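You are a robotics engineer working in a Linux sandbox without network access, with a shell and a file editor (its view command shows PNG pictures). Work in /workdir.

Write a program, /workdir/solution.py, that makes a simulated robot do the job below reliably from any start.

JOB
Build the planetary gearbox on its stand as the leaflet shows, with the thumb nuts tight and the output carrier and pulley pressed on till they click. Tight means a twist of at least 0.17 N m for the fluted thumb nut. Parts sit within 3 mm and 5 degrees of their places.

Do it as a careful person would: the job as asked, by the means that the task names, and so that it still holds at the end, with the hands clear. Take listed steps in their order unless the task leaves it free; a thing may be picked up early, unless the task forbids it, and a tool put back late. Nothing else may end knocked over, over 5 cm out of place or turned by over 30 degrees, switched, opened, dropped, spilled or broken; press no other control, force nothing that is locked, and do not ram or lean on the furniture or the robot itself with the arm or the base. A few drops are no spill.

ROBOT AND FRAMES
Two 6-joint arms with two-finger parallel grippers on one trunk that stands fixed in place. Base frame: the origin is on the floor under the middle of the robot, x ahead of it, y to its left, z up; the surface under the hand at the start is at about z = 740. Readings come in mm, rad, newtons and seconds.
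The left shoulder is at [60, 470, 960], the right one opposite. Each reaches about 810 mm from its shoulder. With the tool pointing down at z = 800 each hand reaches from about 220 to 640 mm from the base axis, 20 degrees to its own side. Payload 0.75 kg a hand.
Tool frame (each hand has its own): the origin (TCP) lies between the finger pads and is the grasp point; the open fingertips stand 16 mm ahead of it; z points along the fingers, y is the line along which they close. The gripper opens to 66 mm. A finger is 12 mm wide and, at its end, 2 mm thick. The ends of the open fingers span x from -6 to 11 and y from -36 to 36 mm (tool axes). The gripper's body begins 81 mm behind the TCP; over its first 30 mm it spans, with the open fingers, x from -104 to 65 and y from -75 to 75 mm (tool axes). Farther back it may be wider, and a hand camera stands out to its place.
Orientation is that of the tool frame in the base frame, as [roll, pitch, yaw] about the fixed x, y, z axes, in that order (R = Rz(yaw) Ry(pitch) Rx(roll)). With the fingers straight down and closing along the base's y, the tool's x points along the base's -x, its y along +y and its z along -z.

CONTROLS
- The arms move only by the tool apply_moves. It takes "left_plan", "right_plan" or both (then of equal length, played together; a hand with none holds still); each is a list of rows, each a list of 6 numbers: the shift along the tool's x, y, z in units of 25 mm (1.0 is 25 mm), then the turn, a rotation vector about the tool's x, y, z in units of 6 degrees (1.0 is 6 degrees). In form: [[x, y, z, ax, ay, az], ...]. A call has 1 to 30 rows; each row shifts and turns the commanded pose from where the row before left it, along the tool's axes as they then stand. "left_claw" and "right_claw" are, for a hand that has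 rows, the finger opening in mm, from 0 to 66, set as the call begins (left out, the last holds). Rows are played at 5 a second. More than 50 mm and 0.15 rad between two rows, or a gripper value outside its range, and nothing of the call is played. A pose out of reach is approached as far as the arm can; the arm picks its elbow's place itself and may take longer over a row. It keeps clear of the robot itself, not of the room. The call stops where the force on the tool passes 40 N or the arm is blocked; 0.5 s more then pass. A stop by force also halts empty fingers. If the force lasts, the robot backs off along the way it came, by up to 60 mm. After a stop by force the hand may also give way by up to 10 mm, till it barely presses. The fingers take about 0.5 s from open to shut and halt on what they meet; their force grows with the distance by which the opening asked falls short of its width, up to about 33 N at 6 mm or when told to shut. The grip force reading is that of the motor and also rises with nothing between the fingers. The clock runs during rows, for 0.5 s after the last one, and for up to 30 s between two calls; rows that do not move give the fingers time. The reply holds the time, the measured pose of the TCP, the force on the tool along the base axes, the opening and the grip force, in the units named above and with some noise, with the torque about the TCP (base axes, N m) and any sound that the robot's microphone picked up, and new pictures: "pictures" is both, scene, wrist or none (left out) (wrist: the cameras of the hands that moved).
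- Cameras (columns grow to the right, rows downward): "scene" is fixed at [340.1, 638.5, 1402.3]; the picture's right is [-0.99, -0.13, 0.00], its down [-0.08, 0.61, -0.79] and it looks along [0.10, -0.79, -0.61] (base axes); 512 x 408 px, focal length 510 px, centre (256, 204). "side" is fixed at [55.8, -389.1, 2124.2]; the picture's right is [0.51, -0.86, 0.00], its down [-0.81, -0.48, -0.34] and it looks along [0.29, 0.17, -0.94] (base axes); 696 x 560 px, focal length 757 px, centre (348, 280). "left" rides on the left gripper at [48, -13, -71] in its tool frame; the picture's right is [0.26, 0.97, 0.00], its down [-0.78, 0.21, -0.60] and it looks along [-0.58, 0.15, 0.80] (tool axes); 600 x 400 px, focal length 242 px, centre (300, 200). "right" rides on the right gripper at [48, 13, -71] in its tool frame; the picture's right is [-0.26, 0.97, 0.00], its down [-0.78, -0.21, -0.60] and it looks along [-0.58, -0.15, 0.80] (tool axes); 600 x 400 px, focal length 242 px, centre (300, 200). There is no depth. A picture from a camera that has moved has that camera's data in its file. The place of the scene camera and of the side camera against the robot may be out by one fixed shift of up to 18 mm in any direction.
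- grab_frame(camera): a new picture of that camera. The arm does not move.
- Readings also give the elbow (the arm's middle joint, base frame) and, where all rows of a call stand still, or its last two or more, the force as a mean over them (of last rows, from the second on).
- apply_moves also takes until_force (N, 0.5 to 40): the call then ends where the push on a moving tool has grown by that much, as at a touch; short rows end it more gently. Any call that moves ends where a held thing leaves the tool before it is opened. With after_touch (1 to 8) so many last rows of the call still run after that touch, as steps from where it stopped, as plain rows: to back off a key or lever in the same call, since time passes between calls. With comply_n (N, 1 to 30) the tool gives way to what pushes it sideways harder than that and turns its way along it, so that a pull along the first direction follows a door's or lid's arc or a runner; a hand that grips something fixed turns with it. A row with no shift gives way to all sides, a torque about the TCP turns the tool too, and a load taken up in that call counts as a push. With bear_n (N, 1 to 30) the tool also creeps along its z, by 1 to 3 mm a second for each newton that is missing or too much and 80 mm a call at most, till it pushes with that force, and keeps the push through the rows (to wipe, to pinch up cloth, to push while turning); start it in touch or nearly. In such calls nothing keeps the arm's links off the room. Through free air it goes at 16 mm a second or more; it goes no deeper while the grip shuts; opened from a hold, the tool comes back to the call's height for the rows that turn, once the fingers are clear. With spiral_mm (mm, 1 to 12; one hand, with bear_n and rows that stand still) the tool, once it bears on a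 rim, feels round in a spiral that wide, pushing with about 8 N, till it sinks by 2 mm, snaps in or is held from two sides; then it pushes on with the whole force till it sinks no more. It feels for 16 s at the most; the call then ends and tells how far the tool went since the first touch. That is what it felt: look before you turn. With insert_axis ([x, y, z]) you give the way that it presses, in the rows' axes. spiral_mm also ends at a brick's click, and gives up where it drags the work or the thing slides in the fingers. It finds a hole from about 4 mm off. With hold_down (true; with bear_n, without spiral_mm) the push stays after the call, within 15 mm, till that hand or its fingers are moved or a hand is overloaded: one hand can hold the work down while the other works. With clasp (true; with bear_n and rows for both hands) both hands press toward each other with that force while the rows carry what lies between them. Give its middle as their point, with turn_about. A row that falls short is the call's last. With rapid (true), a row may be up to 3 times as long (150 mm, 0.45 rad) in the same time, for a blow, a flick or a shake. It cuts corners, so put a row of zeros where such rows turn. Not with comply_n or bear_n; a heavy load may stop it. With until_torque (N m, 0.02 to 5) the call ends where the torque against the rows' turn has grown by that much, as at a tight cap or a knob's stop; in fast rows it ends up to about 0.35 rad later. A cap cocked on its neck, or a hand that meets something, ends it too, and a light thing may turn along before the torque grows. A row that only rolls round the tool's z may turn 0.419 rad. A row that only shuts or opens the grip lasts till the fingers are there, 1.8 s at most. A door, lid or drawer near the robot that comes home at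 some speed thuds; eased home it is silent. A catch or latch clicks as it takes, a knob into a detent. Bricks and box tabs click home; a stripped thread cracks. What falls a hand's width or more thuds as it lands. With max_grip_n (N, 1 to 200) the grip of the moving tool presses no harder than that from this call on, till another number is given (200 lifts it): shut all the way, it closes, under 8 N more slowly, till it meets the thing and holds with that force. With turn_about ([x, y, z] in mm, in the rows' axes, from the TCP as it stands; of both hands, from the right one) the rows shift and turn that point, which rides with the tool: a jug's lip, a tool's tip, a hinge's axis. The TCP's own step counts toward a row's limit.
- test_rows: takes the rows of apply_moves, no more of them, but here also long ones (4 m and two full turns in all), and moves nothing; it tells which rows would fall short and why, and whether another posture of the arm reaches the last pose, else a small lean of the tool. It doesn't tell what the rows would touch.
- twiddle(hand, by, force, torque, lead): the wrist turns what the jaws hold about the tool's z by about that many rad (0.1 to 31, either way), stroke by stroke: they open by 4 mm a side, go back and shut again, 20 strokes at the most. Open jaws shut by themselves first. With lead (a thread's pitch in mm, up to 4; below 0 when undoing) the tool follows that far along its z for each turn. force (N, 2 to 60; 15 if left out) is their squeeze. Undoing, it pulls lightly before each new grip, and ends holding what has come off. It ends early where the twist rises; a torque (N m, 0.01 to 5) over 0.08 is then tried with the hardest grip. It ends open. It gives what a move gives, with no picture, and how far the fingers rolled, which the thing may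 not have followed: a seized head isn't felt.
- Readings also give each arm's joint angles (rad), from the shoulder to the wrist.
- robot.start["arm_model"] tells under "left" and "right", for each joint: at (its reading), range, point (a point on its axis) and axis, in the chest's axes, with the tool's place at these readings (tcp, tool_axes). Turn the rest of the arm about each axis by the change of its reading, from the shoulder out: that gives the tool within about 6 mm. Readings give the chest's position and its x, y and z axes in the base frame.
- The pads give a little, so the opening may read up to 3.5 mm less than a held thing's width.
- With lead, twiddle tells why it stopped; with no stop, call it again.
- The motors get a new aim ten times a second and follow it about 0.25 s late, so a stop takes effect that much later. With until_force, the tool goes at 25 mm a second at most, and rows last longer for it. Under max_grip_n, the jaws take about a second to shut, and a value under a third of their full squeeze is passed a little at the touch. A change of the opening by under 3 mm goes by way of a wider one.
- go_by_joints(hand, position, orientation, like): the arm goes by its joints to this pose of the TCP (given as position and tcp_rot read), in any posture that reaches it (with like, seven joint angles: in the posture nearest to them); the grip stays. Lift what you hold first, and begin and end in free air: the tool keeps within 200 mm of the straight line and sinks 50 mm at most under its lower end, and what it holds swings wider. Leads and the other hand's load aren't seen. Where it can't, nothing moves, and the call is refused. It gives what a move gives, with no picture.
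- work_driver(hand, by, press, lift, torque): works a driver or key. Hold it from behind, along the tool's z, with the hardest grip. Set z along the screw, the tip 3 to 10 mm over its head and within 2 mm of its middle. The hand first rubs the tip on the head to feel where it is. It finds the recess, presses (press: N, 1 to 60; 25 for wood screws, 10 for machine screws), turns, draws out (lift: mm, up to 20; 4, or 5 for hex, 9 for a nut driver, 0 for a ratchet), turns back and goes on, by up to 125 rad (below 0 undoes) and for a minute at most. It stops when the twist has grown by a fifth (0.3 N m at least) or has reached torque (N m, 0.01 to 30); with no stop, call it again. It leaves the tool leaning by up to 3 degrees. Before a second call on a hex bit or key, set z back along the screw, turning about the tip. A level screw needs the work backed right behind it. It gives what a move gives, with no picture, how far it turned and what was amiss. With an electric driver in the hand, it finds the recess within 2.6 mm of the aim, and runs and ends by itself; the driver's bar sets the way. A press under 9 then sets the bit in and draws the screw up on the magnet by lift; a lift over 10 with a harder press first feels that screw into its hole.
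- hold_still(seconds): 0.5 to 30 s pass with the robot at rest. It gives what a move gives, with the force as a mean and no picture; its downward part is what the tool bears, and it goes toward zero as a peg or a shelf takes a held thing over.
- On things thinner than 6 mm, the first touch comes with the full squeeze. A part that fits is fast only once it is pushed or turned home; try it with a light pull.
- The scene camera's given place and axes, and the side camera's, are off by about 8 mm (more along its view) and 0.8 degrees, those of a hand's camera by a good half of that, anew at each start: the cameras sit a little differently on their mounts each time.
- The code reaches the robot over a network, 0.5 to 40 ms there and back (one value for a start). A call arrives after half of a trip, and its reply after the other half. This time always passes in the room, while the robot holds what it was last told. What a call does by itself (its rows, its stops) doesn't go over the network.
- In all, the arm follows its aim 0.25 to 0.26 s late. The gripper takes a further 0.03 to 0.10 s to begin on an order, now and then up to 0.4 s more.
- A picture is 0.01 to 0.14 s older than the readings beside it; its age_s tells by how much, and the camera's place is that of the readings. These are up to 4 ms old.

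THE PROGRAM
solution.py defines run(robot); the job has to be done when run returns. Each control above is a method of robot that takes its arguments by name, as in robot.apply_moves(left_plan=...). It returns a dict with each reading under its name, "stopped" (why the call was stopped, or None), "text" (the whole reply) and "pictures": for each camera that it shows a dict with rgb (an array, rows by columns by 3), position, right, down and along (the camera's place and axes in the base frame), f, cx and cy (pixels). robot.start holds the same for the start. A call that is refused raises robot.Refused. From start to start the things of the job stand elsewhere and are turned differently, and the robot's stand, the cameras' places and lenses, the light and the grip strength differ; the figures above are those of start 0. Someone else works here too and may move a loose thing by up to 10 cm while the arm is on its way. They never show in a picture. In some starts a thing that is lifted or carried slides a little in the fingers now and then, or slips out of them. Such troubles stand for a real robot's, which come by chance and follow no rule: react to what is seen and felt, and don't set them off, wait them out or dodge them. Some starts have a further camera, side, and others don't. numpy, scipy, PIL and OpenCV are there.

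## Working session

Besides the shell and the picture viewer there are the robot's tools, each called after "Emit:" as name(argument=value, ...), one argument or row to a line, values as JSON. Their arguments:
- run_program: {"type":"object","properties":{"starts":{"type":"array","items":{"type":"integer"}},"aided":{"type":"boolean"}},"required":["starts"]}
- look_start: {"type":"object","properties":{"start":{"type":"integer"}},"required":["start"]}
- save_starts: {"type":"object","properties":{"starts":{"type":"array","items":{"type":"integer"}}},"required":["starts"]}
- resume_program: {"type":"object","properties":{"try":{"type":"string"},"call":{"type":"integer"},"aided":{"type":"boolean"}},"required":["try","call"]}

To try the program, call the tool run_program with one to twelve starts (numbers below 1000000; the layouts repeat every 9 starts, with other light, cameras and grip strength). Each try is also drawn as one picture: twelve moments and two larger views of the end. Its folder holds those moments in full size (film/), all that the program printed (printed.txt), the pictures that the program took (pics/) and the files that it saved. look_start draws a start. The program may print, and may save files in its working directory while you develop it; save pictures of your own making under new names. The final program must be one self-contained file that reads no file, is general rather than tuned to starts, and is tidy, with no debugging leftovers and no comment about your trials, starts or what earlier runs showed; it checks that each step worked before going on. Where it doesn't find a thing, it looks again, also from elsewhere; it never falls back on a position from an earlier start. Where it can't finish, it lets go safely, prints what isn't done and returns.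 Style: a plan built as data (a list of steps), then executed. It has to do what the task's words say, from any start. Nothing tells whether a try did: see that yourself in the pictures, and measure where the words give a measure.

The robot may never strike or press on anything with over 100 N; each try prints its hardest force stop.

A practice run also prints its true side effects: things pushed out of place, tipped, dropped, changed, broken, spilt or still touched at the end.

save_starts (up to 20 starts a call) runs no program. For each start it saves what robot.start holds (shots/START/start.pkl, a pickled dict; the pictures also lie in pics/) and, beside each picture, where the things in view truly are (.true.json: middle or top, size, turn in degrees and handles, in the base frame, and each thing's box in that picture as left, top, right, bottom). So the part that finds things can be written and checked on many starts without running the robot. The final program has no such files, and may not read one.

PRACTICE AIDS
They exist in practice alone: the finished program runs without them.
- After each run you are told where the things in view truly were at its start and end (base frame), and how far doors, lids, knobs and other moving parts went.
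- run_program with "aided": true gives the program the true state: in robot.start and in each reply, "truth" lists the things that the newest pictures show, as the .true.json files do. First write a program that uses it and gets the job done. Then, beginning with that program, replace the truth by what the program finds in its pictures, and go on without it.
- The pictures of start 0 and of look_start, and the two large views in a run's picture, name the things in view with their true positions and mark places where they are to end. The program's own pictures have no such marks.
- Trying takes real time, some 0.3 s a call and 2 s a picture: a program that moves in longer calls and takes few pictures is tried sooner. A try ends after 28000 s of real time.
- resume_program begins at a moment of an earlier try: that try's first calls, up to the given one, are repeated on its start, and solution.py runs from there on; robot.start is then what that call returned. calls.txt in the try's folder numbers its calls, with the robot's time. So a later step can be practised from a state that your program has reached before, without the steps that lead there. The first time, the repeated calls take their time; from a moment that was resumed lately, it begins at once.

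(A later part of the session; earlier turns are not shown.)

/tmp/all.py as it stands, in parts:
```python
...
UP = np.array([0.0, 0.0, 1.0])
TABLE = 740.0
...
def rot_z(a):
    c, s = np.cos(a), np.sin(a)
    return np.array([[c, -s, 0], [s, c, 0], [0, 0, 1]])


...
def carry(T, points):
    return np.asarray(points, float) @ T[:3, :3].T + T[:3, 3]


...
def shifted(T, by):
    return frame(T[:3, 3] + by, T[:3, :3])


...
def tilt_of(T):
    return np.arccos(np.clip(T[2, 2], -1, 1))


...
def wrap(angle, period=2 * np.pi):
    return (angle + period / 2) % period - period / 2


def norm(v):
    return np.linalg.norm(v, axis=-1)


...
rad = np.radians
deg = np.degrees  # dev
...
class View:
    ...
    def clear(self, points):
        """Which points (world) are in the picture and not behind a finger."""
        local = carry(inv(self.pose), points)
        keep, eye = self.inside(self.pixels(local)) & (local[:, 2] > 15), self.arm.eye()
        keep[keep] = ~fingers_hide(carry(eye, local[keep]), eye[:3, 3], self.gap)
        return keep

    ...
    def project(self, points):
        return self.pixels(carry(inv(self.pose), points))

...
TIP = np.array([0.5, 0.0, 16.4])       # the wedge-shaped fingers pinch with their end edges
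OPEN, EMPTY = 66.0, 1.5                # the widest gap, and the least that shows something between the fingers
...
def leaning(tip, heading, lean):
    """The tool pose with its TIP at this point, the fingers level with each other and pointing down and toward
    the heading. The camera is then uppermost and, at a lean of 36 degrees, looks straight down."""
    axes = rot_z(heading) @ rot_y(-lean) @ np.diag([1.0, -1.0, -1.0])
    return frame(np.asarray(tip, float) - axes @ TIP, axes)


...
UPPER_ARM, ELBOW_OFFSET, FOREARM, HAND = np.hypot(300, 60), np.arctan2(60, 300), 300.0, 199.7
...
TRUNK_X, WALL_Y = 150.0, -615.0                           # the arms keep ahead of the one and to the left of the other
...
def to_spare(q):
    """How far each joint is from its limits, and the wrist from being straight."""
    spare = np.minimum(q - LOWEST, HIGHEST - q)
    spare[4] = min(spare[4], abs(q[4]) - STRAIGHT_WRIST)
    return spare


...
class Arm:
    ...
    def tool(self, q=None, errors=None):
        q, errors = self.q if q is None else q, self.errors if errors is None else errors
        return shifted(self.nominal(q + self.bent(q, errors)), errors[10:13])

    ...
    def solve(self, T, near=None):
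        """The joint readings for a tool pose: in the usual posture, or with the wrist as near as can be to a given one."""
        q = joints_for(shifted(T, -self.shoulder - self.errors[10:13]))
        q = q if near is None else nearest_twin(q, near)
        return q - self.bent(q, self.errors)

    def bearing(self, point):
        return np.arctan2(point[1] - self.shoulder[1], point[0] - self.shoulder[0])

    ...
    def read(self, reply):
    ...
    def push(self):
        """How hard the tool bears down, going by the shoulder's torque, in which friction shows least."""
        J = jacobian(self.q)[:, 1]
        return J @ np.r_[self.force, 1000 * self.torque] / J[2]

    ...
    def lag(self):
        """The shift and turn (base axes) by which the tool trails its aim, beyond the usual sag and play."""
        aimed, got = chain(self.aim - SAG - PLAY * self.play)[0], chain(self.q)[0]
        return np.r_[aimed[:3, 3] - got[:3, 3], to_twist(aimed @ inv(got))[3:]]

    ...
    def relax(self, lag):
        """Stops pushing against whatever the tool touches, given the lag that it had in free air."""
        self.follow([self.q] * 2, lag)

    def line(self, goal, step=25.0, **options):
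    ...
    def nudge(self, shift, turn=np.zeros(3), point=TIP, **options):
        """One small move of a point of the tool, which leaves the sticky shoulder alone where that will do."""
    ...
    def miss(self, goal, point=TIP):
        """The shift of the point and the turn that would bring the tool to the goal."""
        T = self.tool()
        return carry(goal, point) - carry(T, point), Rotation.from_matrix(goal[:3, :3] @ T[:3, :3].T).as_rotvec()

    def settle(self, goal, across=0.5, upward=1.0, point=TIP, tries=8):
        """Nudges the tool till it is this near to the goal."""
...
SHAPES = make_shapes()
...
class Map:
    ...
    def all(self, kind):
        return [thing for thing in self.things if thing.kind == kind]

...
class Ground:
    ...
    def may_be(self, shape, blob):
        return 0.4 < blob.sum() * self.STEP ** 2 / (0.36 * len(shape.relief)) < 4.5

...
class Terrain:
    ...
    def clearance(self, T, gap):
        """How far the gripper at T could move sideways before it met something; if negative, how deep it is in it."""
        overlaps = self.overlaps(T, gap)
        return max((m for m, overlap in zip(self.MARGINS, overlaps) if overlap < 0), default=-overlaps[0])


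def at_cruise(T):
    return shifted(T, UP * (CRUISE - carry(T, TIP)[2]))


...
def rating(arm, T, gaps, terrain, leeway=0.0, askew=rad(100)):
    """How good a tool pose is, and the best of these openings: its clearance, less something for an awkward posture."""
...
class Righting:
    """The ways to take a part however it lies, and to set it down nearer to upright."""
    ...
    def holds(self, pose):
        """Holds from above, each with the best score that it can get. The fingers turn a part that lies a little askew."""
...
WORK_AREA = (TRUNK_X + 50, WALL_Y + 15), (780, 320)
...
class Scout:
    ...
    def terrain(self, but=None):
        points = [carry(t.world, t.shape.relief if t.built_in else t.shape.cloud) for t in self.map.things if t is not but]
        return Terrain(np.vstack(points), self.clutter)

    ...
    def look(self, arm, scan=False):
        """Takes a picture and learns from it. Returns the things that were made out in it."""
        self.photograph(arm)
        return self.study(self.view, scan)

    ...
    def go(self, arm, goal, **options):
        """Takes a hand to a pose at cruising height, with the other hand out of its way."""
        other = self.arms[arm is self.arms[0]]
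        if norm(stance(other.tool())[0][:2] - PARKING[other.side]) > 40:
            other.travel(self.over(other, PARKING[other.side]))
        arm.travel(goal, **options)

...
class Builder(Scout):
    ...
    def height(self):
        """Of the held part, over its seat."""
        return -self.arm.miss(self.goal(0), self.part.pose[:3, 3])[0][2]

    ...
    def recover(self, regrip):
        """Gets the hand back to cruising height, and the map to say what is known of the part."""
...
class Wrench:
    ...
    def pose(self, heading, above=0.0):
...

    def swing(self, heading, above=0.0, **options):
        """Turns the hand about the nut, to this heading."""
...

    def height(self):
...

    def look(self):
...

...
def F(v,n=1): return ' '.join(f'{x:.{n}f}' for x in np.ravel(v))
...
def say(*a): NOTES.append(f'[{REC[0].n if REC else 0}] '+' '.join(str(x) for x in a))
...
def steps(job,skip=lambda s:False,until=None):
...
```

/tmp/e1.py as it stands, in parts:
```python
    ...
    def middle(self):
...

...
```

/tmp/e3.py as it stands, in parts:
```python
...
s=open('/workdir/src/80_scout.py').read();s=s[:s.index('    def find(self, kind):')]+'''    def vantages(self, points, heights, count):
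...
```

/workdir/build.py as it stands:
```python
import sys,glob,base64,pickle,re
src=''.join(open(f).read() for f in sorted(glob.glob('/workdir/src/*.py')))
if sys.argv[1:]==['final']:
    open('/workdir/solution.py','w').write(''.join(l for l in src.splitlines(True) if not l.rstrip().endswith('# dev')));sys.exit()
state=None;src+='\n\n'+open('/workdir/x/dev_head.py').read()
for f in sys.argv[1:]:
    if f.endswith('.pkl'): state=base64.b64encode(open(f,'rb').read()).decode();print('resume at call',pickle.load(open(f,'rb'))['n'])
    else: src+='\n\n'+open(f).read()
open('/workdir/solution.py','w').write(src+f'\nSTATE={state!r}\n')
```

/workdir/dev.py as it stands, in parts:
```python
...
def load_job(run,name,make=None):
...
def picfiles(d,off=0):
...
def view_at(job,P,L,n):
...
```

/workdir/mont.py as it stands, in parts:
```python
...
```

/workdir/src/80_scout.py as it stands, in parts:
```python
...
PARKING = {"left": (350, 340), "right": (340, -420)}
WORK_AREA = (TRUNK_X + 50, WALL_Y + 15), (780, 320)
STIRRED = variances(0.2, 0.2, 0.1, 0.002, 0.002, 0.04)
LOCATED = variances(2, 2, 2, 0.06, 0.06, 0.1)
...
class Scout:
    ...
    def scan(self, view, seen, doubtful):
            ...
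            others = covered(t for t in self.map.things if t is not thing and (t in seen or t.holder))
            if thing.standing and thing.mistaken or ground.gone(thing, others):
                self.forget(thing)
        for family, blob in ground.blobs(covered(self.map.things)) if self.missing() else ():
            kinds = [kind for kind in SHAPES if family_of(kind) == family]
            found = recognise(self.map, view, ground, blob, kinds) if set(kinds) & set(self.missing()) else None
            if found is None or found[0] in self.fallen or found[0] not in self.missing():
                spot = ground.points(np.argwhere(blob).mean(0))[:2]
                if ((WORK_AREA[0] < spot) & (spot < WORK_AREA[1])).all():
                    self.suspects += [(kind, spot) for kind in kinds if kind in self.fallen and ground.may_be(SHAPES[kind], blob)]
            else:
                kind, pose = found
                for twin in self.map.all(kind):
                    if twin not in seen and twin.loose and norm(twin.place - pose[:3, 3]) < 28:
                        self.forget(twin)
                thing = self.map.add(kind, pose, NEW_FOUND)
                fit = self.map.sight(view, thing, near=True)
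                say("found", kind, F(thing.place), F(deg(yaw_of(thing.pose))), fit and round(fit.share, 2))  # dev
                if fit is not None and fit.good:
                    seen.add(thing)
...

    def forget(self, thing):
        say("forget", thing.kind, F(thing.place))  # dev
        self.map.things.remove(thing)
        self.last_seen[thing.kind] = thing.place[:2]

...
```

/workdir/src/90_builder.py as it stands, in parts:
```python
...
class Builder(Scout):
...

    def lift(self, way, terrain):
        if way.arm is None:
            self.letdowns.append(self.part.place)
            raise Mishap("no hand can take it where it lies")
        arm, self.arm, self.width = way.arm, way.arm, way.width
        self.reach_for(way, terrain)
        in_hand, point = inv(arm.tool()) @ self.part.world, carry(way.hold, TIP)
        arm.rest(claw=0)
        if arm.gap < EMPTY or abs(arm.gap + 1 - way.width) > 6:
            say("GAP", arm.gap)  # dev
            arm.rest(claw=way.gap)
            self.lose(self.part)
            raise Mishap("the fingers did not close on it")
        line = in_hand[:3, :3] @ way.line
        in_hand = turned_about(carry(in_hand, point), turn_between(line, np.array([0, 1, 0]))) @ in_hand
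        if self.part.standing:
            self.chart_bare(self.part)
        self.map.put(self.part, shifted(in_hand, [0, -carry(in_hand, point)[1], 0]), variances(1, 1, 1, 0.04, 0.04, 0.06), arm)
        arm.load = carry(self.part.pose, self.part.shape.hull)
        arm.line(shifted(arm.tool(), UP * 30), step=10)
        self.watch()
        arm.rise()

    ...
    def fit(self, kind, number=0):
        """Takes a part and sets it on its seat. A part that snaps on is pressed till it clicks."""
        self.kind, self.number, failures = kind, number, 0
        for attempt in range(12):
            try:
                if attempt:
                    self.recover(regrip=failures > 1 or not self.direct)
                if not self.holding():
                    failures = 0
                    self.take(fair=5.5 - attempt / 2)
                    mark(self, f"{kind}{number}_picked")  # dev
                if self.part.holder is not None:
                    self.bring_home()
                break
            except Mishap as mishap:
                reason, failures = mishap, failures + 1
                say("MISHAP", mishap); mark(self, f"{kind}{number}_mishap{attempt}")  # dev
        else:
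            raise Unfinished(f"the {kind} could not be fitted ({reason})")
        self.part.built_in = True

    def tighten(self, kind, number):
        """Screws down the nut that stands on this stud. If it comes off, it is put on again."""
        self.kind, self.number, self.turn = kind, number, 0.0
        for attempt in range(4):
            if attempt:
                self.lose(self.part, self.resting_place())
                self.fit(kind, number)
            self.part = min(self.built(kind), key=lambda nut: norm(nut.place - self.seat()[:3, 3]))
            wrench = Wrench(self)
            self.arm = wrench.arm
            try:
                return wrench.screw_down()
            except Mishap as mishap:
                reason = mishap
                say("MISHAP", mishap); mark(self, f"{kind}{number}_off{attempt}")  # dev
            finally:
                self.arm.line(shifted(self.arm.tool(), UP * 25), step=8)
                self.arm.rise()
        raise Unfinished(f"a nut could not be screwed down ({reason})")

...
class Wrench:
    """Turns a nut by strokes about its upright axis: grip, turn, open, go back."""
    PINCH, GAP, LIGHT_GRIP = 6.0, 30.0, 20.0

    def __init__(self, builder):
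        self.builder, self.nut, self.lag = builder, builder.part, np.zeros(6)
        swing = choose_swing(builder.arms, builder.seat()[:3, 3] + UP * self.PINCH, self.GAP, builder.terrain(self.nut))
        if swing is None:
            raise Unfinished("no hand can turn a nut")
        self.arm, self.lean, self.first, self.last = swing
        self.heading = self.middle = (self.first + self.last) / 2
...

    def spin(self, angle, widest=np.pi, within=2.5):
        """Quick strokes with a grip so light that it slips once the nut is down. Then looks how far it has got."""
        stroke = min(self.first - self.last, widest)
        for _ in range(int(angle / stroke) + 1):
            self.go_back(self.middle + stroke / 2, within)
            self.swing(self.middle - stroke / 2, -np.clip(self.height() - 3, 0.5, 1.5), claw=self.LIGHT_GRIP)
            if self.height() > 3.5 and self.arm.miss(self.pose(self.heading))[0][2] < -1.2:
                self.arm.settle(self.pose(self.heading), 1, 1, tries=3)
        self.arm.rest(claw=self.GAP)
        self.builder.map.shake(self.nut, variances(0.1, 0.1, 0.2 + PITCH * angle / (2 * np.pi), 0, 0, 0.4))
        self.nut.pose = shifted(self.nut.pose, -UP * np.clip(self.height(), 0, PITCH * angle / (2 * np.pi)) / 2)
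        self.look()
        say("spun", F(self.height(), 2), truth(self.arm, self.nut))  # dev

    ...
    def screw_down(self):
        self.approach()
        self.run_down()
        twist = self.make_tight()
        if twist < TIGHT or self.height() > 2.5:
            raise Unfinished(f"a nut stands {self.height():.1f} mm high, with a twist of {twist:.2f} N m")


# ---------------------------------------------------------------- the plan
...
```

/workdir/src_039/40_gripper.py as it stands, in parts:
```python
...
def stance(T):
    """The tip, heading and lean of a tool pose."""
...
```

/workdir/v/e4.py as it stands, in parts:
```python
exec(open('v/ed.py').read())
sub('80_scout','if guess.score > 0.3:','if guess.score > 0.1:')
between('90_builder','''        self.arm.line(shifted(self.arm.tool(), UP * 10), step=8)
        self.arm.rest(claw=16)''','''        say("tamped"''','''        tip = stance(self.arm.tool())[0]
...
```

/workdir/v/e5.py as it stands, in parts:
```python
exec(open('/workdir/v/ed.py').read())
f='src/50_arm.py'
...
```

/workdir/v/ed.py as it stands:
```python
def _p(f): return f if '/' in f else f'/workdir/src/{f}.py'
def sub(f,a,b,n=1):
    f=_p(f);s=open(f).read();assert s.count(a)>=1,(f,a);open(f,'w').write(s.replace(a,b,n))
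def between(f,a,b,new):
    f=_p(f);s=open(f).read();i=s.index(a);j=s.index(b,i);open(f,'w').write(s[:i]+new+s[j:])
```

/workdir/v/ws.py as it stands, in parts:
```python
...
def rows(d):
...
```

```bash
cd /workdir && for x in "105 1490 1560" "112 322 400"; do set -- $x; echo "== $1"; awk -v a=$2 -v b=$3 '{n=substr($1,2)+0; if(n>=a&&n<=b)print}' runs/042_start$1/notes.txt | grep -v -E " look | VIEW |MARK|STOP" | cut -c1-140 | head -24; done
```

```text
== 105
[1491] off 0.1 0.2 4.2 | -0.0 -0.2 0.2 F -4.8 -4.9 8.5 push 7.4 gap 24.3 
[1507] tamped 8.9 14.7
[1510] near bearing True off -0.5 -0.1 1.3 | 0.1 0.2 0.0
[1513] PLACED bearing True off -0.3 -0.3 4.0 | 0.8 -0.4 0.0 
[1513] MISHAP it did not stay where it was put
[1513] forget bearing 589.0 -43.1 839.3
[1528] FAR bearing 589 -43 score 0.86/0.74 at 585 -40 844 tilt 175
[1544] CLOSE bearing score 0.92/0.74 at 585 -40 844 tilt 175
[1544] ENTER bearing score 0.00/0.00 at 585 -40 844 tilt 5
[1544] PICK bearing right 48.7 43.1 roll 0.5 25.5 42.5 12.9
[1557]  held True off 0.2 -1.6 33.7 | 4.8 -3.7 14.4 F 0.6 0.7 -2.0 push -1.8 gap 24.6 
[1558] TURN 11.1 54.9 37.3
[1560]  held True off 1.6 -2.8 78.4 | 0.2 -1.1 -0.2 F -4.8 -3.2 -0.9 push -1.0 gap 24.6 
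[1560] TURN 12.1 54.8 37.3
== 112
[322] off 0.3 -0.4 10.3 | 0.1 -0.2 -0.8 F 3.0 2.9 4.0 push 4.8 gap 13.8 stuck
[323] off -0.6 0.8 10.2 | 0.1 -0.2 1.0 F 7.0 6.2 4.2 push 5.7 gap 13.8 stuck
[324] off -0.8 1.1 10.1 | 0.5 0.2 1.0 F 3.6 4.1 5.8 push 6.6 gap 13.8 stuck
[325] off -1.1 1.2 10.2 | 0.5 0.1 1.2 F 6.2 8.1 4.2 push 5.8 gap 13.8 stuck
[326] off -0.9 0.4 10.1 | -0.6 -0.0 0.8 F -2.1 -1.9 4.1 push 3.7 gap 13.8 stuck
[327]  held True off -0.9 0.3 9.9 | -1.3 1.5 0.8 F -2.2 -2.5 5.5 push 5.0 gap 13.8 
[328] off -0.4 -0.1 9.9 | -0.9 0.7 -1.5 F -2.7 -2.9 4.4 push 3.6 gap 13.8 stuck
[329] off -0.2 0.1 9.6 | -0.5 0.3 -2.2 F 1.7 2.1 7.3 push 7.8 gap 13.8 stuck
[330] off -0.3 0.4 9.7 | -0.2 0.2 -0.7 F 3.7 4.5 3.6 push 4.8 gap 13.8 stuck
[331] off -1.4 1.2 10.3 | 0.1 -0.1 1.1 F 9.1 10.4 1.9 push 3.8 gap 13.8 stuck
[332] off -2.3 2.8 10.5 | 0.9 0.2 2.2 F 9.1 10.0 2.9 push 4.8 gap 13.8 stuck
[333] off -2.2 2.1 9.1 | -0.6 0.1 2.3 F -2.5 -0.3 3.9 push 3.5 gap 13.8 stuck
[334] off -1.7 2.0 7.5 | -0.3 0.2 1.6 F -2.3 -0.3 3.6 push 3.3 gap 13.8 
[337] off -0.8 1.3 4.9 | -0.1 -0.1 0.4 F -1.5 1.9 3.5 push 3.5 gap 14.1 
[341] shifted? 0.41 1.80 0.73 3.3 3.8 1.0 -0.8 -0.5 -20.6
[341] near planet True off -0.0 4.9 1.0 | -0.3 -0.7 -20.4
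[344] PLACED planet True off 0.1 7.0 0.4 | -0.0 -0.8 -29.2 
[344] MISHAP it did not stay where it was put
[344] forget planet 613.3 -40.2 794.7
[358] FAR planet 589 -46 score 0.85/0.72 at 609 -35 804 tilt 1
[372] CLOSE planet score 0.89/0.72 at 609 -35 804 tilt 1
[372] ENTER planet score 0.00/0.00 at 609 -34 804 tilt 1
[372] PICK planet right 74.3 38.0 roll 0.0 14.6 31.6 10.3
[391]  held True off -141.3 -111.6 -25.9 | 0.8 1.6 18.0 F 2.4 1.8 -2.5 push -1.5 gap 14.1 
```

```bash
cd /workdir && cat > /tmp/e.py <<'EOF'
exec(open('/workdir/v/ed.py').read())
sub('90_builder','''    def spin(self, angle, widest=np.pi, within=2.5):''','''    def bearing_stroke(self, heading):
        """A stroke for a nut that may not be on its thread yet. The hand bears on it first, so as not to lift it off
        the stud. If it rides up on the stud's tip all the same, it is eased back over the middle."""
        gripped_at = carry(self.arm.tool(), TIP)[2]
        self.swing(self.heading, -self.BEAR, claw=self.LIGHT_GRIP)
        self.swing(heading, -self.BEAR)
        risen = carry(self.arm.tool(), TIP)[2] - gripped_at
        say("bore", F(risen), F(self.arm.push()), F(self.arm.miss(self.pose(heading))[0]))  # dev
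        if risen > 2:
            self.arm.settle(self.pose(heading, risen), 0.7, 1.5, tries=4)
            self.arm.settle(self.pose(heading), 1, 1, tries=2)
            self.arm.relax(self.lag)

    def spin(self, angle, widest=np.pi, within=2.5):''')
sub('90_builder','''            self.swing(self.middle - stroke / 2, -np.clip(self.height() - 3, 0.5, 1.5), claw=self.LIGHT_GRIP)
            if self.height() > 3.5 and self.arm.miss(self.pose(self.heading))[0][2] < -1.2:
                self.arm.settle(self.pose(self.heading), 1, 1, tries=3)
''','''            if self.height() > 4.5:
                self.bearing_stroke(self.middle - stroke / 2)
            else:
                self.swing(self.middle - stroke / 2, -np.clip(self.height() - 3, 0.5, 1.5), claw=self.LIGHT_GRIP)
''')
sub('90_builder','PINCH, GAP, LIGHT_GRIP = 6.0, 30.0, 20.0','PINCH, GAP, LIGHT_GRIP, BEAR = 6.0, 30.0, 20.0, 3.0')
sub('80_scout','''                if ((WORK_AREA[0] < spot) & (spot < WORK_AREA[1])).all():
                    self.suspects += [(kind, spot) for kind in kinds if kind in self.fallen and ground.may_be(SHAPES[kind], blob)]
''','''                self.suspects += [(kind, spot) for kind in kinds
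                                  if kind in self.fallen and ground.may_be(SHAPES[kind], blob) and self.in_reach(kind, spot)]
''')
sub('80_scout','''    def forget(self, thing):
''','''    def in_reach(self, kind, spot):
        """Whether a part that seems to lie here is in the work area, and near enough to a shoulder."""
        radius, (near, far) = SHAPES[kind].radius, WORK_AREA
        return ((near < spot).all() and spot[1] < far[1] + radius - 10
                and min(norm(spot - arm.shoulder[:2]) for arm in self.arms) < REACH + radius)

    def forget(self, thing):
''')
sub('80_scout','''WORK_AREA = (TRUNK_X + 50, WALL_Y + 15), (780, 320)
''','''WORK_AREA, REACH = ((TRUNK_X + 50, WALL_Y + 15), (780, 320)), 775.0
''')
EOF
python3 /tmp/e.py; grep -E "spun|SWING" runs/042_start116/notes.txt | head -9; grep -h spun runs/042*/notes.txt | awk '{print $3}' | sort -n | awk '{a[int($1*2)/2]++}END{for(k in a)print k,a[k]}' | sort -n | tr '\n' ';'
cat > x/r.py <<'EOF'
def main(job):
    job.recover(False);steps(job,until=lambda s:s[1:2]==('carrier',))
EOF
./py build.py x/r.py runs/042_start115/state_ring0_mishap0.pkl
```

```text
[521] SWING right 50.0 74.8 55.3
[558] spun 4.87 
[622] spun 3.00 
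[680] spun 1.70 
[734] spun 0.85 
[758] spun 0.33 
[794] spun 0.14 
[819] spun 0.05 
[885] SWING left 50.0 8.0 -38.5
0 77;0.5 25;1 3;1.5 12;2 17;2.5 3;3 9;3.5 19;4 2;4.5 6;5 23;5.5 2;resume at call 158
```

Emit:
resume_program(
  try="042_start115",
  call=158,
)

```text
start 115: the program ran to its end; ended at 888 s after 165 calls; force stops 0; side effects: none; picture: runs/043_start115/film.png
truly, at the start (base frame, mm): sun gear middle [441.0, -136.0, 749.0], turned -93.0 degrees; bare stepper motor middle [411.0, -2.0, 771.0], turned -62.0 degrees; ring gear housing middle [657.0, 91.0, 751.0], turned -85.0 degrees; pinned planet carrier middle [499.0, 187.0, 755.0], turned -101.0 degrees; bearing bridge middle [679.0, -167.0, 758.0], turned -113.0 degrees; sealed bearing middle [708.0, -278.0, 744.0], turned -63.0 degrees; spacer collar middle [599.0, -412.0, 744.0], turned -96.0 degrees; planet gear middle [471.0, -212.0, 749.0], turned 80.0 degrees; planet gear middle [469.0, -284.0, 749.0], turned 158.0 degrees; planet gear middle [482.0, -64.0, 749.0], turned -15.0 degrees; planet gear middle [586.0, -163.0, 749.0], turned 103.0 degrees; output carrier middle [579.0, -299.0, 765.0], turned -88.0 degrees; belt pulley middle [467.0, -370.0, 748.0], turned -109.0 degrees; fluted thumb nut middle [737.0, -401.0, 748.0], turned -117.0 degrees; fluted thumb nut middle [657.0, -384.0, 748.0], turned -110.0 degrees; fluted thumb nut middle [560.0, -394.0, 748.0], turned -100.0 degrees
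truly, at the end (base frame, mm): sun gear middle [441.0, -136.0, 749.0], turned -93.0 degrees; bare stepper motor middle [585.0, -40.0, 777.0], turned -90.0 degrees; ring gear housing middle [783.0, 251.0, 750.0], turned -43.0 degrees; pinned planet carrier middle [499.0, 187.0, 755.0], turned -101.0 degrees; bearing bridge middle [679.0, -167.0, 758.0], turned -113.0 degrees; sealed bearing middle [708.0, -278.0, 744.0], turned -63.0 degrees; spacer collar middle [599.0, -412.0, 744.0], turned -96.0 degrees; planet gear middle [471.0, -212.0, 749.0], turned 80.0 degrees; planet gear middle [469.0, -284.0, 749.0], turned 158.0 degrees; planet gear middle [482.0, -64.0, 749.0], turned -15.0 degrees; planet gear middle [586.0, -163.0, 749.0], turned 103.0 degrees; output carrier middle [579.0, -299.0, 765.0], turned -88.0 degrees; belt pulley middle [467.0, -370.0, 748.0], turned -109.0 degrees; fluted thumb nut middle [737.0, -401.0, 748.0], turned -117.0 degrees; fluted thumb nut middle [657.0, -384.0, 748.0], turned -110.0 degrees; fluted thumb nut middle [560.0, -394.0, 748.0], turned -100.0 degrees
UNFINISHED the ring was not found again within reach
```

```bash
cd /workdir && grep -v " look " runs/043_start115/notes.txt | cut -c1-150 | head -40; cat > /tmp/a.py <<'EOF'
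from dev import *
d='runs/043_start115';job,L=load_job('042_start115','ring0_mishap0');P,L=picfiles(d)
for n in P:
    v=view_at(job,P,L,n);uv=v.project(np.array([[783,251,750.]]))[0]
    if v.arm.side=='left': print(n,F(v.pose[:3,3],0),F(uv,0),v.clear(np.array([[783,251,750.]]))[0],F(norm(v.pose[:3,3]-[783,251,740])/(v.pose[2,3]-740),2),P[n][-16:])
EOF
./py /tmp/a.py | head -40
```

```text
[158] LOST at 643.3 102.8 894.8
[158] forget ring 643.3 102.8 894.8
[162] VIEW left 651 83 905 -67 46
[164] VIEW left 588 232 905 -67 46
[166] VIEW left 503 97 905 3 46
[169] VIEW right 668 -91 905 53 46
[169] FAR ring 643 103 score -2.57/0.15 at 639 100 900 tilt 178
[172] VIEW left 727 348 905 -52 46
[174] VIEW left 755 248 905 -9 46
[176] VIEW left 675 261 905 -9 46
[178] VIEW left 680 196 905 18 46
[178] FAR ring 814 237 score 0.74/0.61 at 787 258 750 tilt 180
[181] VIEW left 720 347 846 -51 46
[185] VIEW left 760 264 783 -8 46
[189] VIEW left 684 223 846 19 46
[190] CLOSE ring score 0.77/0.60 at 787 258 750 tilt 180
[190] ENTER ring score 0.00/0.00 at 787 258 750 tilt 180
[190] POOR -inf -inf 8.0
[190] MISHAP no hand can take it where it lies
[190] MARK ring0_mishap0
[190] forget ring 791.5 260.5 759.9
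[194] VIEW left 702 370 905 -51 46
[196] VIEW left 732 270 905 -8 46
[198] VIEW left 652 281 905 -8 46
[200] VIEW left 658 216 905 19 46
[200] FAR ring 792 260 score 0.74/0.61 at 787 258 751 tilt 180
[201] STOP left None [" can't take that pose from this posture; short by 5.0 mm and 0.07 rad)"] -0.30 0.78 1.00 1.90 0.01 1.19
[204] VIEW left 720 347 846 -51 46
[208] VIEW left 760 264 783 -8 46
[212] VIEW left 684 223 846 19 46
[213] CLOSE ring score 0.76/0.59 at 787 258 750 tilt 180
[213] ENTER ring score 0.00/0.00 at 787 258 749 tilt 180
[213] POOR -inf -inf 8.0
[213] MISHAP no hand can take it where it lies
[213] MARK ring0_mishap1
[213] forget ring 791.5 260.5 759.9
[217] VIEW left 702 370 905 -51 46
[219] VIEW left 733 270 905 -8 46
[221] VIEW left 652 281 905 -8 46
[223] VIEW left 659 216 905 19 46
2 609 152 1002 219 72 True 1.26 ics/192_left.png
4 653 119 1013 52 294 False 1.21 ics/194_left.png
6 589 267 1011 112 129 False 1.23 ics/196_left.png
8 472 110 1007 206 -49 False 1.63 ics/199_left.png
14 720 386 1008 309 128 True 1.14 ics/206_left.png
16 727 262 1003 264 179 True 1.02 ics/208_left.png
18 648 280 1005 284 114 True 1.13 ics/210_left.png
20 647 202 1006 276 102 True 1.14 ics/212_left.png
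23 715 377 944 317 90 True 1.22 ics/216_left.png
27 733 281 875 315 142 True 1.09 ics/220_left.png
31 652 227 941 311 85 True 1.20 ics/224_left.png
34 650 227 1006 299 118 True 1.12 ics/228_left.png
36 695 406 1009 310 104 True 1.20 ics/230_left.png
38 706 287 1010 285 168 True 1.05 ics/232_left.png
40 624 302 1008 302 103 True 1.18 ics/234_left.png
42 624 223 1008 299 102 True 1.17 ics/236_left.png
46 714 376 945 317 92 True 1.22 ics/241_left.png
50 735 282 874 318 144 True 1.09 ics/245_left.png
54 654 228 941 310 90 True 1.19 ics/249_left.png
57 652 227 1006 299 120 True 1.12 ics/253_left.png
59 699 405 1003 315 101 True 1.20 ics/255_left.png
61 707 288 1006 292 165 True 1.05 ics/257_left.png
63 629 300 1004 308 102 True 1.17 ics/259_left.png
65 628 219 1002 303 100 True 1.17 ics/261_left.png
68 728 364 907 330 83 True 1.25 ics/265_left.png
72 735 281 877 315 145 True 1.08 ics/269_left.png
76 653 228 942 312 88 True 1.19 ics/273_left.png
79 531 225 1007 280 -2 False 1.38 ics/277_left.png
81 527 84 1002 163 -59 False 1.54 ics/279_left.png
83 398 223 1004 335 -84 False 1.77 ics/281_left.png
89 403 89 1002 146 -147 False 1.87 ics/287_left.png
96 302 234 1006 -256 -1 False 2.06 ics/295_left.png
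98 309 92 1008 -437 280 False 2.12 ics/297_left.png
123 558 234 1006 53 120 False 1.31 ics/324_left.png
125 564 92 1006 -53 317 False 1.43 ics/326_left.png
127 436 234 1011 -88 98 False 1.62 ics/328_left.png
133 437 90 1008 -208 343 False 1.74 ics/334_left.png
140 309 230 1007 -316 146 False 2.04 ics/342_left.png
142 313 86 1006 -406 474 False 2.12 ics/344_left.png
```

```bash
cd /workdir && cat > /tmp/a.py <<'EOF'
from dev import *
job,L=load_job('043_start115','ring0_mishap0');a=job.arms[0];a.read(L[31][2])
t=job.map.all('ring')[0];print(F(t.place),F(deg(tilt_of(t.pose))))
R=Righting(job.arms,'ring');ter=job.terrain();rows=[]
for w in R.holds(t.pose):
    T=t.pose@w.hold;q=a.solve(T);q2=a.solve(at_cruise(T));tip,h,l=stance(T)
    wr=norm(carry(T,-HAND*UP)-a.shoulder)
    rows.append((wr,F(tip,0),F(deg([wrap(h-a.bearing(tip)),l]),0),F(to_spare(q),2),'|',F(to_spare(q2).min(),2),F(w.score),ter.clearance(T,w.width+8)))
for r in sorted(rows)[:8]: print(f'{r[0]:.0f}',*r[1:])
EOF
./py /tmp/a.py; sed -n 31,63p src/25_parts.py; cat src/40_gripper.py | head -50
```

```text
791.5 260.5 759.9 179.7
668 777 308 753 120 -58 2.98 -0.33 -0.26 0.85 0.51 1.38 | -0.26 4.8 -2.4500775403211037
668 777 308 753 -60 57 2.98 -0.32 -0.26 0.84 0.51 1.39 | -0.26 4.8 -15.855229298866448
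670 777 308 744 120 -58 2.98 -0.34 -0.26 0.86 0.52 1.39 | -0.26 4.8 -11.449978400330906
670 777 308 744 -60 57 2.98 -0.33 -0.26 0.84 0.52 1.38 | -0.26 4.8 -24.85513015887625
670 777 308 753 120 -70 2.95 -0.39 -0.26 1.09 0.50 1.52 | -0.26 5.1 -24.930455898718265
670 777 308 753 -60 70 2.95 -0.39 -0.26 1.09 0.50 1.24 | -0.26 5.1 -52.27932175366732
671 777 308 753 120 -50 2.99 -0.29 -0.26 0.70 0.50 1.29 | -0.26 4.5 3
671 777 308 753 -60 48 2.99 -0.28 -0.26 0.66 0.49 1.49 | -0.26 4.5 1
    teeth = toothed(12, (9.47, 11.3, 12.0, 13.0, 13.65), (1.48, 1.37, 1.27, 0.85, 0.4))
    inner_teeth = turned(toothed(36, (34.85, 38.57), (2.58, 0.76)), rad(5))
    housing = join(disc(44.2), arms)
    flutes = lambda x, y: np.hypot(x, y) - 11.33 - 0.6 * (1 - 2 * abs(np.sin(4 * np.arctan2(y, x))) ** 1.3)
    screws = lambda x, y: np.hypot(abs(x) - 56.3, abs(y) - 52.6) - 2.3
    tube = lambda outer, bore: cut(disc(outer), disc(bore))
    gear = lambda bore: Shape([(0, 9.8, cut(teeth, disc(bore))), (9.8, 18.6, tube(7.32, bore))],
                              size=15, turns=12, spacing=0.6)
    return {
        "stand": Shape([(0, 5.8, plate(66, 62, 10.7)), (5.8, 15.7, cut(plate(25.4, 25.4), plate(21.45, 21.45))),
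                        (5.8, 43.9, lugs(7.3)), (43.9, 101, lugs(2.55))], [(5.8, screws)],
                       size=70, turns=1, spacing=1.6),
        "motor": Shape([(0, 8.9, chamfered(26.9)), (8.9, 29.6, chamfered(25.1)),
                        (29.6, 37.8, cut(chamfered(26.9), turned(around(4, disc(1.2, 21.9)), np.pi / 4))),
                        (37.8, 39.6, disc(10.9)), (39.6, 61.3, disc(2.4))],
                       [(z, chamfered(26.9)) for z in (8.9, 29.6)], size=24, turns=4),
        "ring": Shape([(0, 4.8, cut(housing, disc(11.6), lugs(3.3))), (4.8, 20.9, cut(housing, inner_teeth, lugs(3.3)))],
                      size=60, turns=3, spacing=1.2),
        "carrier": Shape([(0, 4.9, cut(square, disc(2.55))), (4.9, 30.4, pins(3.4))], size=33, turns=4),
        "sun": gear(2.57),
        "planet": gear(3.53),
        "output": Shape([(0, 6.9, cut(square, pins(3.6))), (6.9, 49.6, disc(4.93))], size=33, turns=4),
        "bridge": Shape([(0, 19.8, cut(lugs(7.8), lugs(3.3))),
                         (19.8, 25.8, cut(join(arms, disc(17.8)), lugs(3.3), disc(6.2))),
                         (25.8, 29.9, tube(17.8, 6.2)), (29.9, 35.3, tube(17.8, 13.0))], size=60, turns=3, spacing=1.2),
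        "nut": Shape([(0, 3.6, tube(7.4, 3.2)), (3.6, 14.7, cut(flutes, disc(3.2)))], [(14.7, disc(4.46))],
                     size=14, turns=8, spacing=0.6),
        "bearing": Shape([(0, 7.85, tube(12.9, 5.45))], [(z, disc(r)) for z in (0, 7.85) for r in (7.65, 10.7)],
                         size=14, spacing=0.7),
        "collar": Shape([(0, 7.3, tube(8.4, 5.25))], size=10, spacing=0.6),
        "pulley": Shape([(0, 5.2, tube(8.5, 5.1)), (5.2, 6.5, tube(14, 5.1)), (6.5, 14.7, tube(11.5, 5.1)),
                         (14.7, 15.8, tube(14, 5.1))], size=15, spacing=0.7),
    }


# ---------------------------------------------------------------- the gripper, in its tool frame

TIP = np.array([0.5, 0.0, 16.4])       # the wedge-shaped fingers pinch with their end edges
OPEN, EMPTY = 66.0, 1.5                # the widest gap, and the least that shows something between the fingers
FINGER_EDGES = np.array([[8.47, 0.04, 16.6, -0.74, -0.17, 16.33], [-3.04, 0.17, 13.55, -25.31, 6.34, -47.68],
                         [0.83, 2.03, -2.04, -18.25, 7.22, -55.25], [1.81, 2.04, -3.16, 9.89, 6.29, -44.03],
                         [7.73, 3.55, 14.73, 18.7, 26.34, -38.87]]).reshape(-1, 2, 3)
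# Each block is two level rectangles: x from, x to, y from, y to, z.
FINGER_BLOCKS = [((-2, 8.5, 0, 2.6, 16.4), (-22, 19, 5.6, 26, -38)), ((-22, 27, 5.6, 27, -38), (-30, 27, 8, 27, -81))]
BODY_BLOCKS = [((-25, 25, -75, 75, -81), (-25, 25, -75, 75, -111)), ((25, 65, -28, 28, -66), (25, 65, -28, 28, -95)),
               ((-104, -62, -24, 24, -101), (-116, -25, -24, 24, -127)), ((-35, 35, -35, 35, -111), (-35, 35, -35, 35, -230))]


def block_skin(block, spacing):
    """Points all over a block's surface."""
    front, back = np.array(block, float)
    spans = np.maximum(front[[1, 3]] - front[[0, 2]], back[[1, 3]] - back[[0, 2]])
    counts = [int(s / spacing) + 2 for s in (*spans, front[4] - back[4])]
    a, b, c = np.meshgrid(*(np.linspace(0, 1, n) for n in counts), indexing="ij")
    skin = (a % 1 == 0) | (b % 1 == 0) | (c % 1 == 0)
    a, b, box = a[skin], b[skin], front + c[skin][:, None] * (back - front)
    return np.c_[box[:, 0] + a * (box[:, 1] - box[:, 0]), box[:, 2] + b * (box[:, 3] - box[:, 2]), box[:, 4]]


FINGER_SKIN = np.vstack([block_skin(FINGER_BLOCKS[0], 3.0), block_skin(FINGER_BLOCKS[1], 6.0)])
BODY_SKIN = np.vstack([block_skin(block, 8.0) for block in BODY_BLOCKS])
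FINGER_FACES = [np.unique(ConvexHull(block_skin(block, 1000)).equations.round(4), axis=0) for block in FINGER_BLOCKS]


def both_fingers(points, gap):
    one = points + [0, gap / 2, 0]
    return np.vstack([one, one * [1, -1, 1]])


def gripper_skin(gap):
    return np.vstack([both_fingers(FINGER_SKIN, gap), BODY_SKIN])


def corners_of(points):
    return points[ConvexHull(points.round(1)).vertices]


OUTLINE = corners_of(gripper_skin(OPEN))


def berth(skin):
    """How much room to leave under these points of the gripper, as the hand may lean a little otherwise than planned."""
    return np.minimum(0.06 * norm(skin[:, ::2] - TIP[::2]), 7)
```

```bash
cd /workdir && cat > x/r.py <<'EOF'
def main(job):
    steps(job,until=lambda s:s[1:2]==('bearing',))
EOF
./py build.py x/r.py runs/042_start117/state_nut1_fit.pkl
```

```text
resume at call 840
```

Emit:
resume_program(
  try="042_start117",
  call=840,
)

```text
start 117: the program ran to its end; ended at 2119 s after 422 calls; force stops 0; side effects: none; picture: runs/044_start117/film.png
truly, at the start (base frame, mm): sun gear middle [351.0, -125.0, 749.0], turned -113.0 degrees; bare stepper motor middle [408.0, -50.0, 771.0], turned -55.0 degrees; ring gear housing middle [639.0, 43.0, 751.0], turned -88.0 degrees; pinned planet carrier middle [616.0, 197.0, 755.0], turned -69.0 degrees; bearing bridge middle [654.0, -227.0, 758.0], turned -88.0 degrees; sealed bearing middle [575.0, -262.0, 744.0], turned -115.0 degrees; spacer collar middle [474.0, -424.0, 744.0], turned -96.0 degrees; planet gear middle [453.0, -200.0, 749.0], turned 68.0 degrees; planet gear middle [440.0, -275.0, 749.0], turned 150.0 degrees; planet gear middle [450.0, -138.0, 749.0], turned 18.0 degrees; planet gear middle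 [548.0, -204.0, 749.0], turned 87.0 degrees; output carrier middle [557.0, -354.0, 765.0], turned -91.0 degrees; belt pulley middle [342.0, -339.0, 748.0], turned -108.0 degrees; fluted thumb nut middle [633.0, -425.0, 748.0], turned -78.0 degrees; fluted thumb nut middle [706.0, -447.0, 748.0], turned -114.0 degrees; fluted thumb nut middle [435.0, -505.0, 748.0], turned -64.0 degrees
truly, at the end (base frame, mm): sun gear middle [535.0, -90.0, 804.0], turned -119.0 degrees; bare stepper motor middle [535.0, -90.0, 777.0], turned -90.0 degrees; ring gear housing middle [542.0, -90.0, 795.0], turned -90.0 degrees; pinned planet carrier middle [535.0, -90.0, 805.0], turned -90.0 degrees; bearing bridge middle [548.0, -90.0, 823.0], turned -90.0 degrees; sealed bearing middle [575.0, -262.0, 744.0], turned -115.0 degrees; spacer collar middle [474.0, -424.0, 744.0], turned -96.0 degrees; planet gear middle [535.0, -114.0, 804.0], turned 104.0 degrees; planet gear middle [511.0, -90.0, 804.0], turned 133.0 degrees; planet gear middle [560.0, -90.0, 804.0], turned 14.0 degrees; planet gear middle [535.0, -66.0, 804.0], turned 105.0 degrees; output carrier middle [535.0, -90.0, 839.0], turned 0.0 degrees; belt pulley middle [342.0, -339.0, 748.0], turned -108.0 degrees; fluted thumb nut middle [585.0, -90.0, 839.0], turned -53.0 degrees; fluted thumb nut middle [510.0, -47.0, 839.0], turned -66.0 degrees; fluted thumb nut middle [510.0, -133.0, 839.0], turned -38.0 degrees
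```

```bash
cd /workdir; grep -E "bore|spun|TIGHT|MISHAP|SWING" runs/044_start117/notes.txt | cut -c1-100 | head -70 | tr '\n' ';'
```

```text
[840] SWING right 42.0 36.8 -27.7;[857] bore -0.2 1.7 -0.5 0.1 -0.7;[864] bore 0.2 1.1 -0.0 0.0 0.8;[868] bore -0.1 2.6 -0.1 -0.1 -0.7;[875] bore -0.4 5.7 -0.6 0.0 -1.2;[879] bore -0.3 4.7 -0.4 0.0 0.2;[881] spun 5.33 ;[884] bore -0.5 3.5 -0.4 0.2 1.1;[887] bore -0.4 0.7 0.3 -0.1 1.5;[890] bore 0.8 1.8 0.2 0.1 0.8;[893] bore -0.7 2.5 0.1 0.0 0.4;[896] bore -0.5 2.4 -1.1 0.6 -0.3;[899] bore -0.1 1.2 -0.3 0.1 0.9;[902] bore -0.4 2.4 0.2 0.1 -0.1;[905] bore -0.1 0.9 -0.6 0.6 1.0;[908] bore -0.1 1.4 -0.3 0.3 1.1;[910] spun 3.81 ;[930] spun 2.15 ;[950] spun 0.68 ;[958] spun 0.24 ;[1011] spun -0.08 ;[1029] TIGHT 0.27 -0.08 peaks 0.05 0.29 0.27;[1067] SWING right 38.0 117.3 42.3;[1078] bore 0.3 0.6 -0.6 -0.4 0.4;[1082] bore -0.3 0.8 -0.4 -0.1 -0.2;[1087] bore -0.1 -0.8 -0.1 -0.1 0.3;[1090] bore -0.4 -0.5 -0.4 -1.1 -0.5;[1093] bore 0.1 0.9 -0.3 -0.0 0.3;[1095] spun 5.07 ;[1098] bore 0.1 0.8 -0.3 0.1 0.3;[1101] bore 0.6 -0.8 -0.3 0.0 -0.3;[1104] bore 0.0 0.3 -0.0 0.2 -0.7;[1107] bore 0.1 -1.2 -0.3 -0.1 0.8;[1110] bore 0.1 -0.9 0.2 0.3 0.1;[1113] bore -0.6 -0.0 -0.7 -0.5 -0.9;[1116] bore -0.5 1.3 0.4 0.6 0.0;[1119] bore -0.5 -1.2 -0.1 -0.0 0.5;[1121] spun 3.52 ;[1139] spun 1.86 ;[1157] spun 0.28 ;[1211] spun -0.00 ;[1241] spun -0.04 ;[1260] TIGHT 0.27 -0.04 peaks 0.07 0.08 0.29 0.27;
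```

```bash
cd /workdir && cat > /tmp/e.py <<'EOF'
exec(open('/workdir/v/ed.py').read())
sub('90_builder','''    def lift(self, way, terrain):
        if way.arm is None:
            self.letdowns.append(self.part.place)
''','''    def draw_nearer(self):
        """Presses the fingertips on a part that lies far out on the table, and draws it toward the nearer shoulder."""
        part, terrain = self.part, self.terrain(self.part)
        arm, points = min(self.arms, key=lambda arm: norm(part.place - arm.shoulder)), carry(part.pose, part.shape.cloud)
        bearing, tops = arm.bearing(part.place), points[points[:, 2] > points[:, 2].max() - 1]
        away = rot_z(bearing)[:, 0]
        spot = tops[(tops @ away).argmin()] + 5 * away + 3 * UP
        poses = [leaning(spot, bearing + turn, lean) for turn in rad([-30, -15, 15, 30]) for lean in rad([42, 46, 50, 54])]
        scores = [min(rating(arm, shifted(T, -drawn * away), [0], terrain, 0.035)[0] for drawn in (0, 35, 70)) for T in poses]
        say("DRAW", arm.side, F(spot), F(max(scores)))  # dev
        if max(scores) == -np.inf or points[:, 2].min() > TABLE + 3 or (spot - arm.shoulder) @ away < REACH - 150:
            return
        self.arm, start = arm, poses[np.argmax(scores)]
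        self.go(arm, at_cruise(start), claw=OPEN)
        arm.line(shifted(start, 25 * UP))
        self.look(arm)
        arm.line(start, step=8, claw=0)
        arm.settle(start, 1.5, 2)
        free_lag, drawn = arm.lag(), 0
        for _ in range(30):
            push = arm.push()
            drawn += 5 * (push > 3.5)
            if drawn > 70 or stance(arm.tool())[0][2] < TABLE + 2:
                break
            shift, turn = arm.miss(shifted(start, -drawn * away))
            arm.nudge(np.r_[np.clip(0.8 * shift[:2], -6, 6), np.clip(push - 6, -2, 1)], 0.5 * turn)
            say("draw", drawn, F(push), F(arm.miss(start)[0]))  # dev
        arm.relax(free_lag)
        part.pose = shifted(part.pose, -away * (arm.miss(start)[0] @ away))
        arm.line(shifted(arm.tool(), UP * 25), step=8)

    def lift(self, way, terrain):
        if way.arm is None:
            self.letdowns.append(self.part.place)
            self.draw_nearer()
''')
sub('90_builder','''                reason, failures = mishap, failures + 1
''','''                reason, failures = mishap, failures + 1
                print(f"The {kind}: {mishap}.")
''')
sub('90_builder','''                reason = mishap
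''','''                reason = mishap
                print(f"The {kind}: {mishap}.")
''')
sub('90_builder','''with a twist of {twist:.2f} N m")
''','''with a twist of {twist:.2f} N m")
        print(f"A nut is down, with a twist of {twist:.2f} N m.")
''')
EOF
python3 /tmp/e.py; sed -n '/def place/,+2p' src/60_map.py; cat > x/r.py <<'EOF'
def main(job):
    job.recover(False);steps(job,until=lambda s:s[1:2]==('carrier',))
EOF
./py build.py x/r.py runs/042_start115/state_ring0_mishap0.pkl
```

```text
    def place(self):
        return self.world[:3, 3]

resume at call 158
```

Emit:
resume_program(
  try="042_start115",
  call=158,
)

```text
start 115: the program ran to its end; ended at 1027 s after 244 calls; force stops 0; side effects: none; picture: runs/045_start115/film.png
truly, at the start (base frame, mm): sun gear middle [441.0, -136.0, 749.0], turned -93.0 degrees; bare stepper motor middle [411.0, -2.0, 771.0], turned -62.0 degrees; ring gear housing middle [657.0, 91.0, 751.0], turned -85.0 degrees; pinned planet carrier middle [499.0, 187.0, 755.0], turned -101.0 degrees; bearing bridge middle [679.0, -167.0, 758.0], turned -113.0 degrees; sealed bearing middle [708.0, -278.0, 744.0], turned -63.0 degrees; spacer collar middle [599.0, -412.0, 744.0], turned -96.0 degrees; planet gear middle [471.0, -212.0, 749.0], turned 80.0 degrees; planet gear middle [469.0, -284.0, 749.0], turned 158.0 degrees; planet gear middle [482.0, -64.0, 749.0], turned -15.0 degrees; planet gear middle [586.0, -163.0, 749.0], turned 103.0 degrees; output carrier middle [579.0, -299.0, 765.0], turned -88.0 degrees; belt pulley middle [467.0, -370.0, 748.0], turned -109.0 degrees; fluted thumb nut middle [737.0, -401.0, 748.0], turned -117.0 degrees; fluted thumb nut middle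 [657.0, -384.0, 748.0], turned -110.0 degrees; fluted thumb nut middle [560.0, -394.0, 748.0], turned -100.0 degrees
truly, at the end (base frame, mm): sun gear middle [441.0, -136.0, 749.0], turned -93.0 degrees; bare stepper motor middle [585.0, -40.0, 777.0], turned -90.0 degrees; ring gear housing middle [787.0, 250.0, 750.0], turned -43.0 degrees; pinned planet carrier middle [499.0, 187.0, 755.0], turned -101.0 degrees; bearing bridge middle [679.0, -167.0, 758.0], turned -113.0 degrees; sealed bearing middle [708.0, -278.0, 744.0], turned -63.0 degrees; spacer collar middle [599.0, -412.0, 744.0], turned -96.0 degrees; planet gear middle [471.0, -212.0, 749.0], turned 80.0 degrees; planet gear middle [469.0, -284.0, 749.0], turned 158.0 degrees; planet gear middle [482.0, -64.0, 749.0], turned -15.0 degrees; planet gear middle [586.0, -163.0, 749.0], turned 103.0 degrees; output carrier middle [579.0, -299.0, 765.0], turned -88.0 degrees; belt pulley middle [467.0, -370.0, 748.0], turned -109.0 degrees; fluted thumb nut middle [737.0, -401.0, 748.0], turned -117.0 degrees; fluted thumb nut middle [657.0, -384.0, 748.0], turned -110.0 degrees; fluted thumb nut middle [560.0, -394.0, 748.0], turned -100.0 degrees
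The ring: no hand can take it where it lies.
The ring: no hand can take it where it lies.
UNFINISHED the ring was not found again within reach
```

```bash
cd /workdir; grep -E "DRAW|draw |CLOSE|STOP" runs/045_start115/notes.txt | cut -c1-90 | head -44 | tr '\n' ';'
```

```text
[190] CLOSE ring score 0.76/0.60 at 787 258 750 tilt 180;[190] DRAW left 753.9 271.4 762.9 9.6;[198] draw 5 7.6 3.1 -1.0 -1.2;[199] draw 5 1.9 7.7 -3.2 6.2;[200] draw 5 -1.1 5.6 -2.0 5.4;[201] draw 5 1.4 4.3 -1.5 5.1;[202] draw 10 4.3 6.9 -1.8 5.0;[203] draw 10 1.9 7.2 -2.4 3.6;[204] draw 10 3.3 9.0 -3.2 4.1;[205] draw 10 3.3 8.8 -1.9 3.2;[206] draw 15 8.5 14.2 -6.1 5.2;[207] draw 20 3.7 16.7 -7.8 4.9;[208] draw 25 4.6 21.3 -9.3 5.9;[209] draw 30 6.0 28.4 -8.8 6.9;[210] draw 35 4.4 32.4 -9.5 7.3;[211] draw 40 5.1 35.9 -10.5 7.0;[212] draw 45 5.2 40.1 -11.5 6.8;[213] draw 50 5.8 47.5 -13.1 7.5;[214] draw 55 5.1 51.8 -14.3 7.7;[215] draw 60 4.9 56.7 -15.7 7.5;[216] draw 65 6.0 60.5 -16.8 7.5;[217] draw 70 7.4 67.2 -18.2 7.4;[235] STOP left None [': row 18 (row 18: the arm is stretched; short by 4.0 mm and 0.052 r;[243] CLOSE ring score 0.75/0.58 at 790 257 750 tilt 180;[243] DRAW left 756.7 270.1 762.7 9.6;[250] draw 0 0.5 -0.2 1.6 -1.7;[251] draw 0 0.7 -0.2 0.9 -1.5;[252] draw 0 0.6 -0.9 -1.1 -1.4;[253] draw 5 5.0 2.2 -2.4 -1.3;[254] draw 10 3.8 10.0 -5.3 6.6;[255] draw 10 1.7 10.1 -2.1 5.5;[256] draw 15 5.0 12.7 -3.6 6.1;[257] draw 15 2.8 12.8 -3.5 5.6;[258] draw 20 3.9 18.0 -5.0 4.8;[259] draw 25 4.2 21.3 -6.4 6.1;[260] draw 30 5.3 27.6 -8.9 6.6;[261] draw 35 4.1 31.2 -10.2 6.8;[262] draw 40 5.5 36.6 -12.9 7.6;[263] draw 45 5.3 42.5 -14.3 7.3;[264] draw 50 5.5 46.8 -14.8 7.7;[265] draw 55 6.3 50.8 -14.2 6.4;[266] draw 60 6.6 56.6 -15.5 7.0;[267] draw 65 6.3 62.6 -16.6 7.2;[268] draw 70 6.1 66.8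 -18.1 8.0;
```

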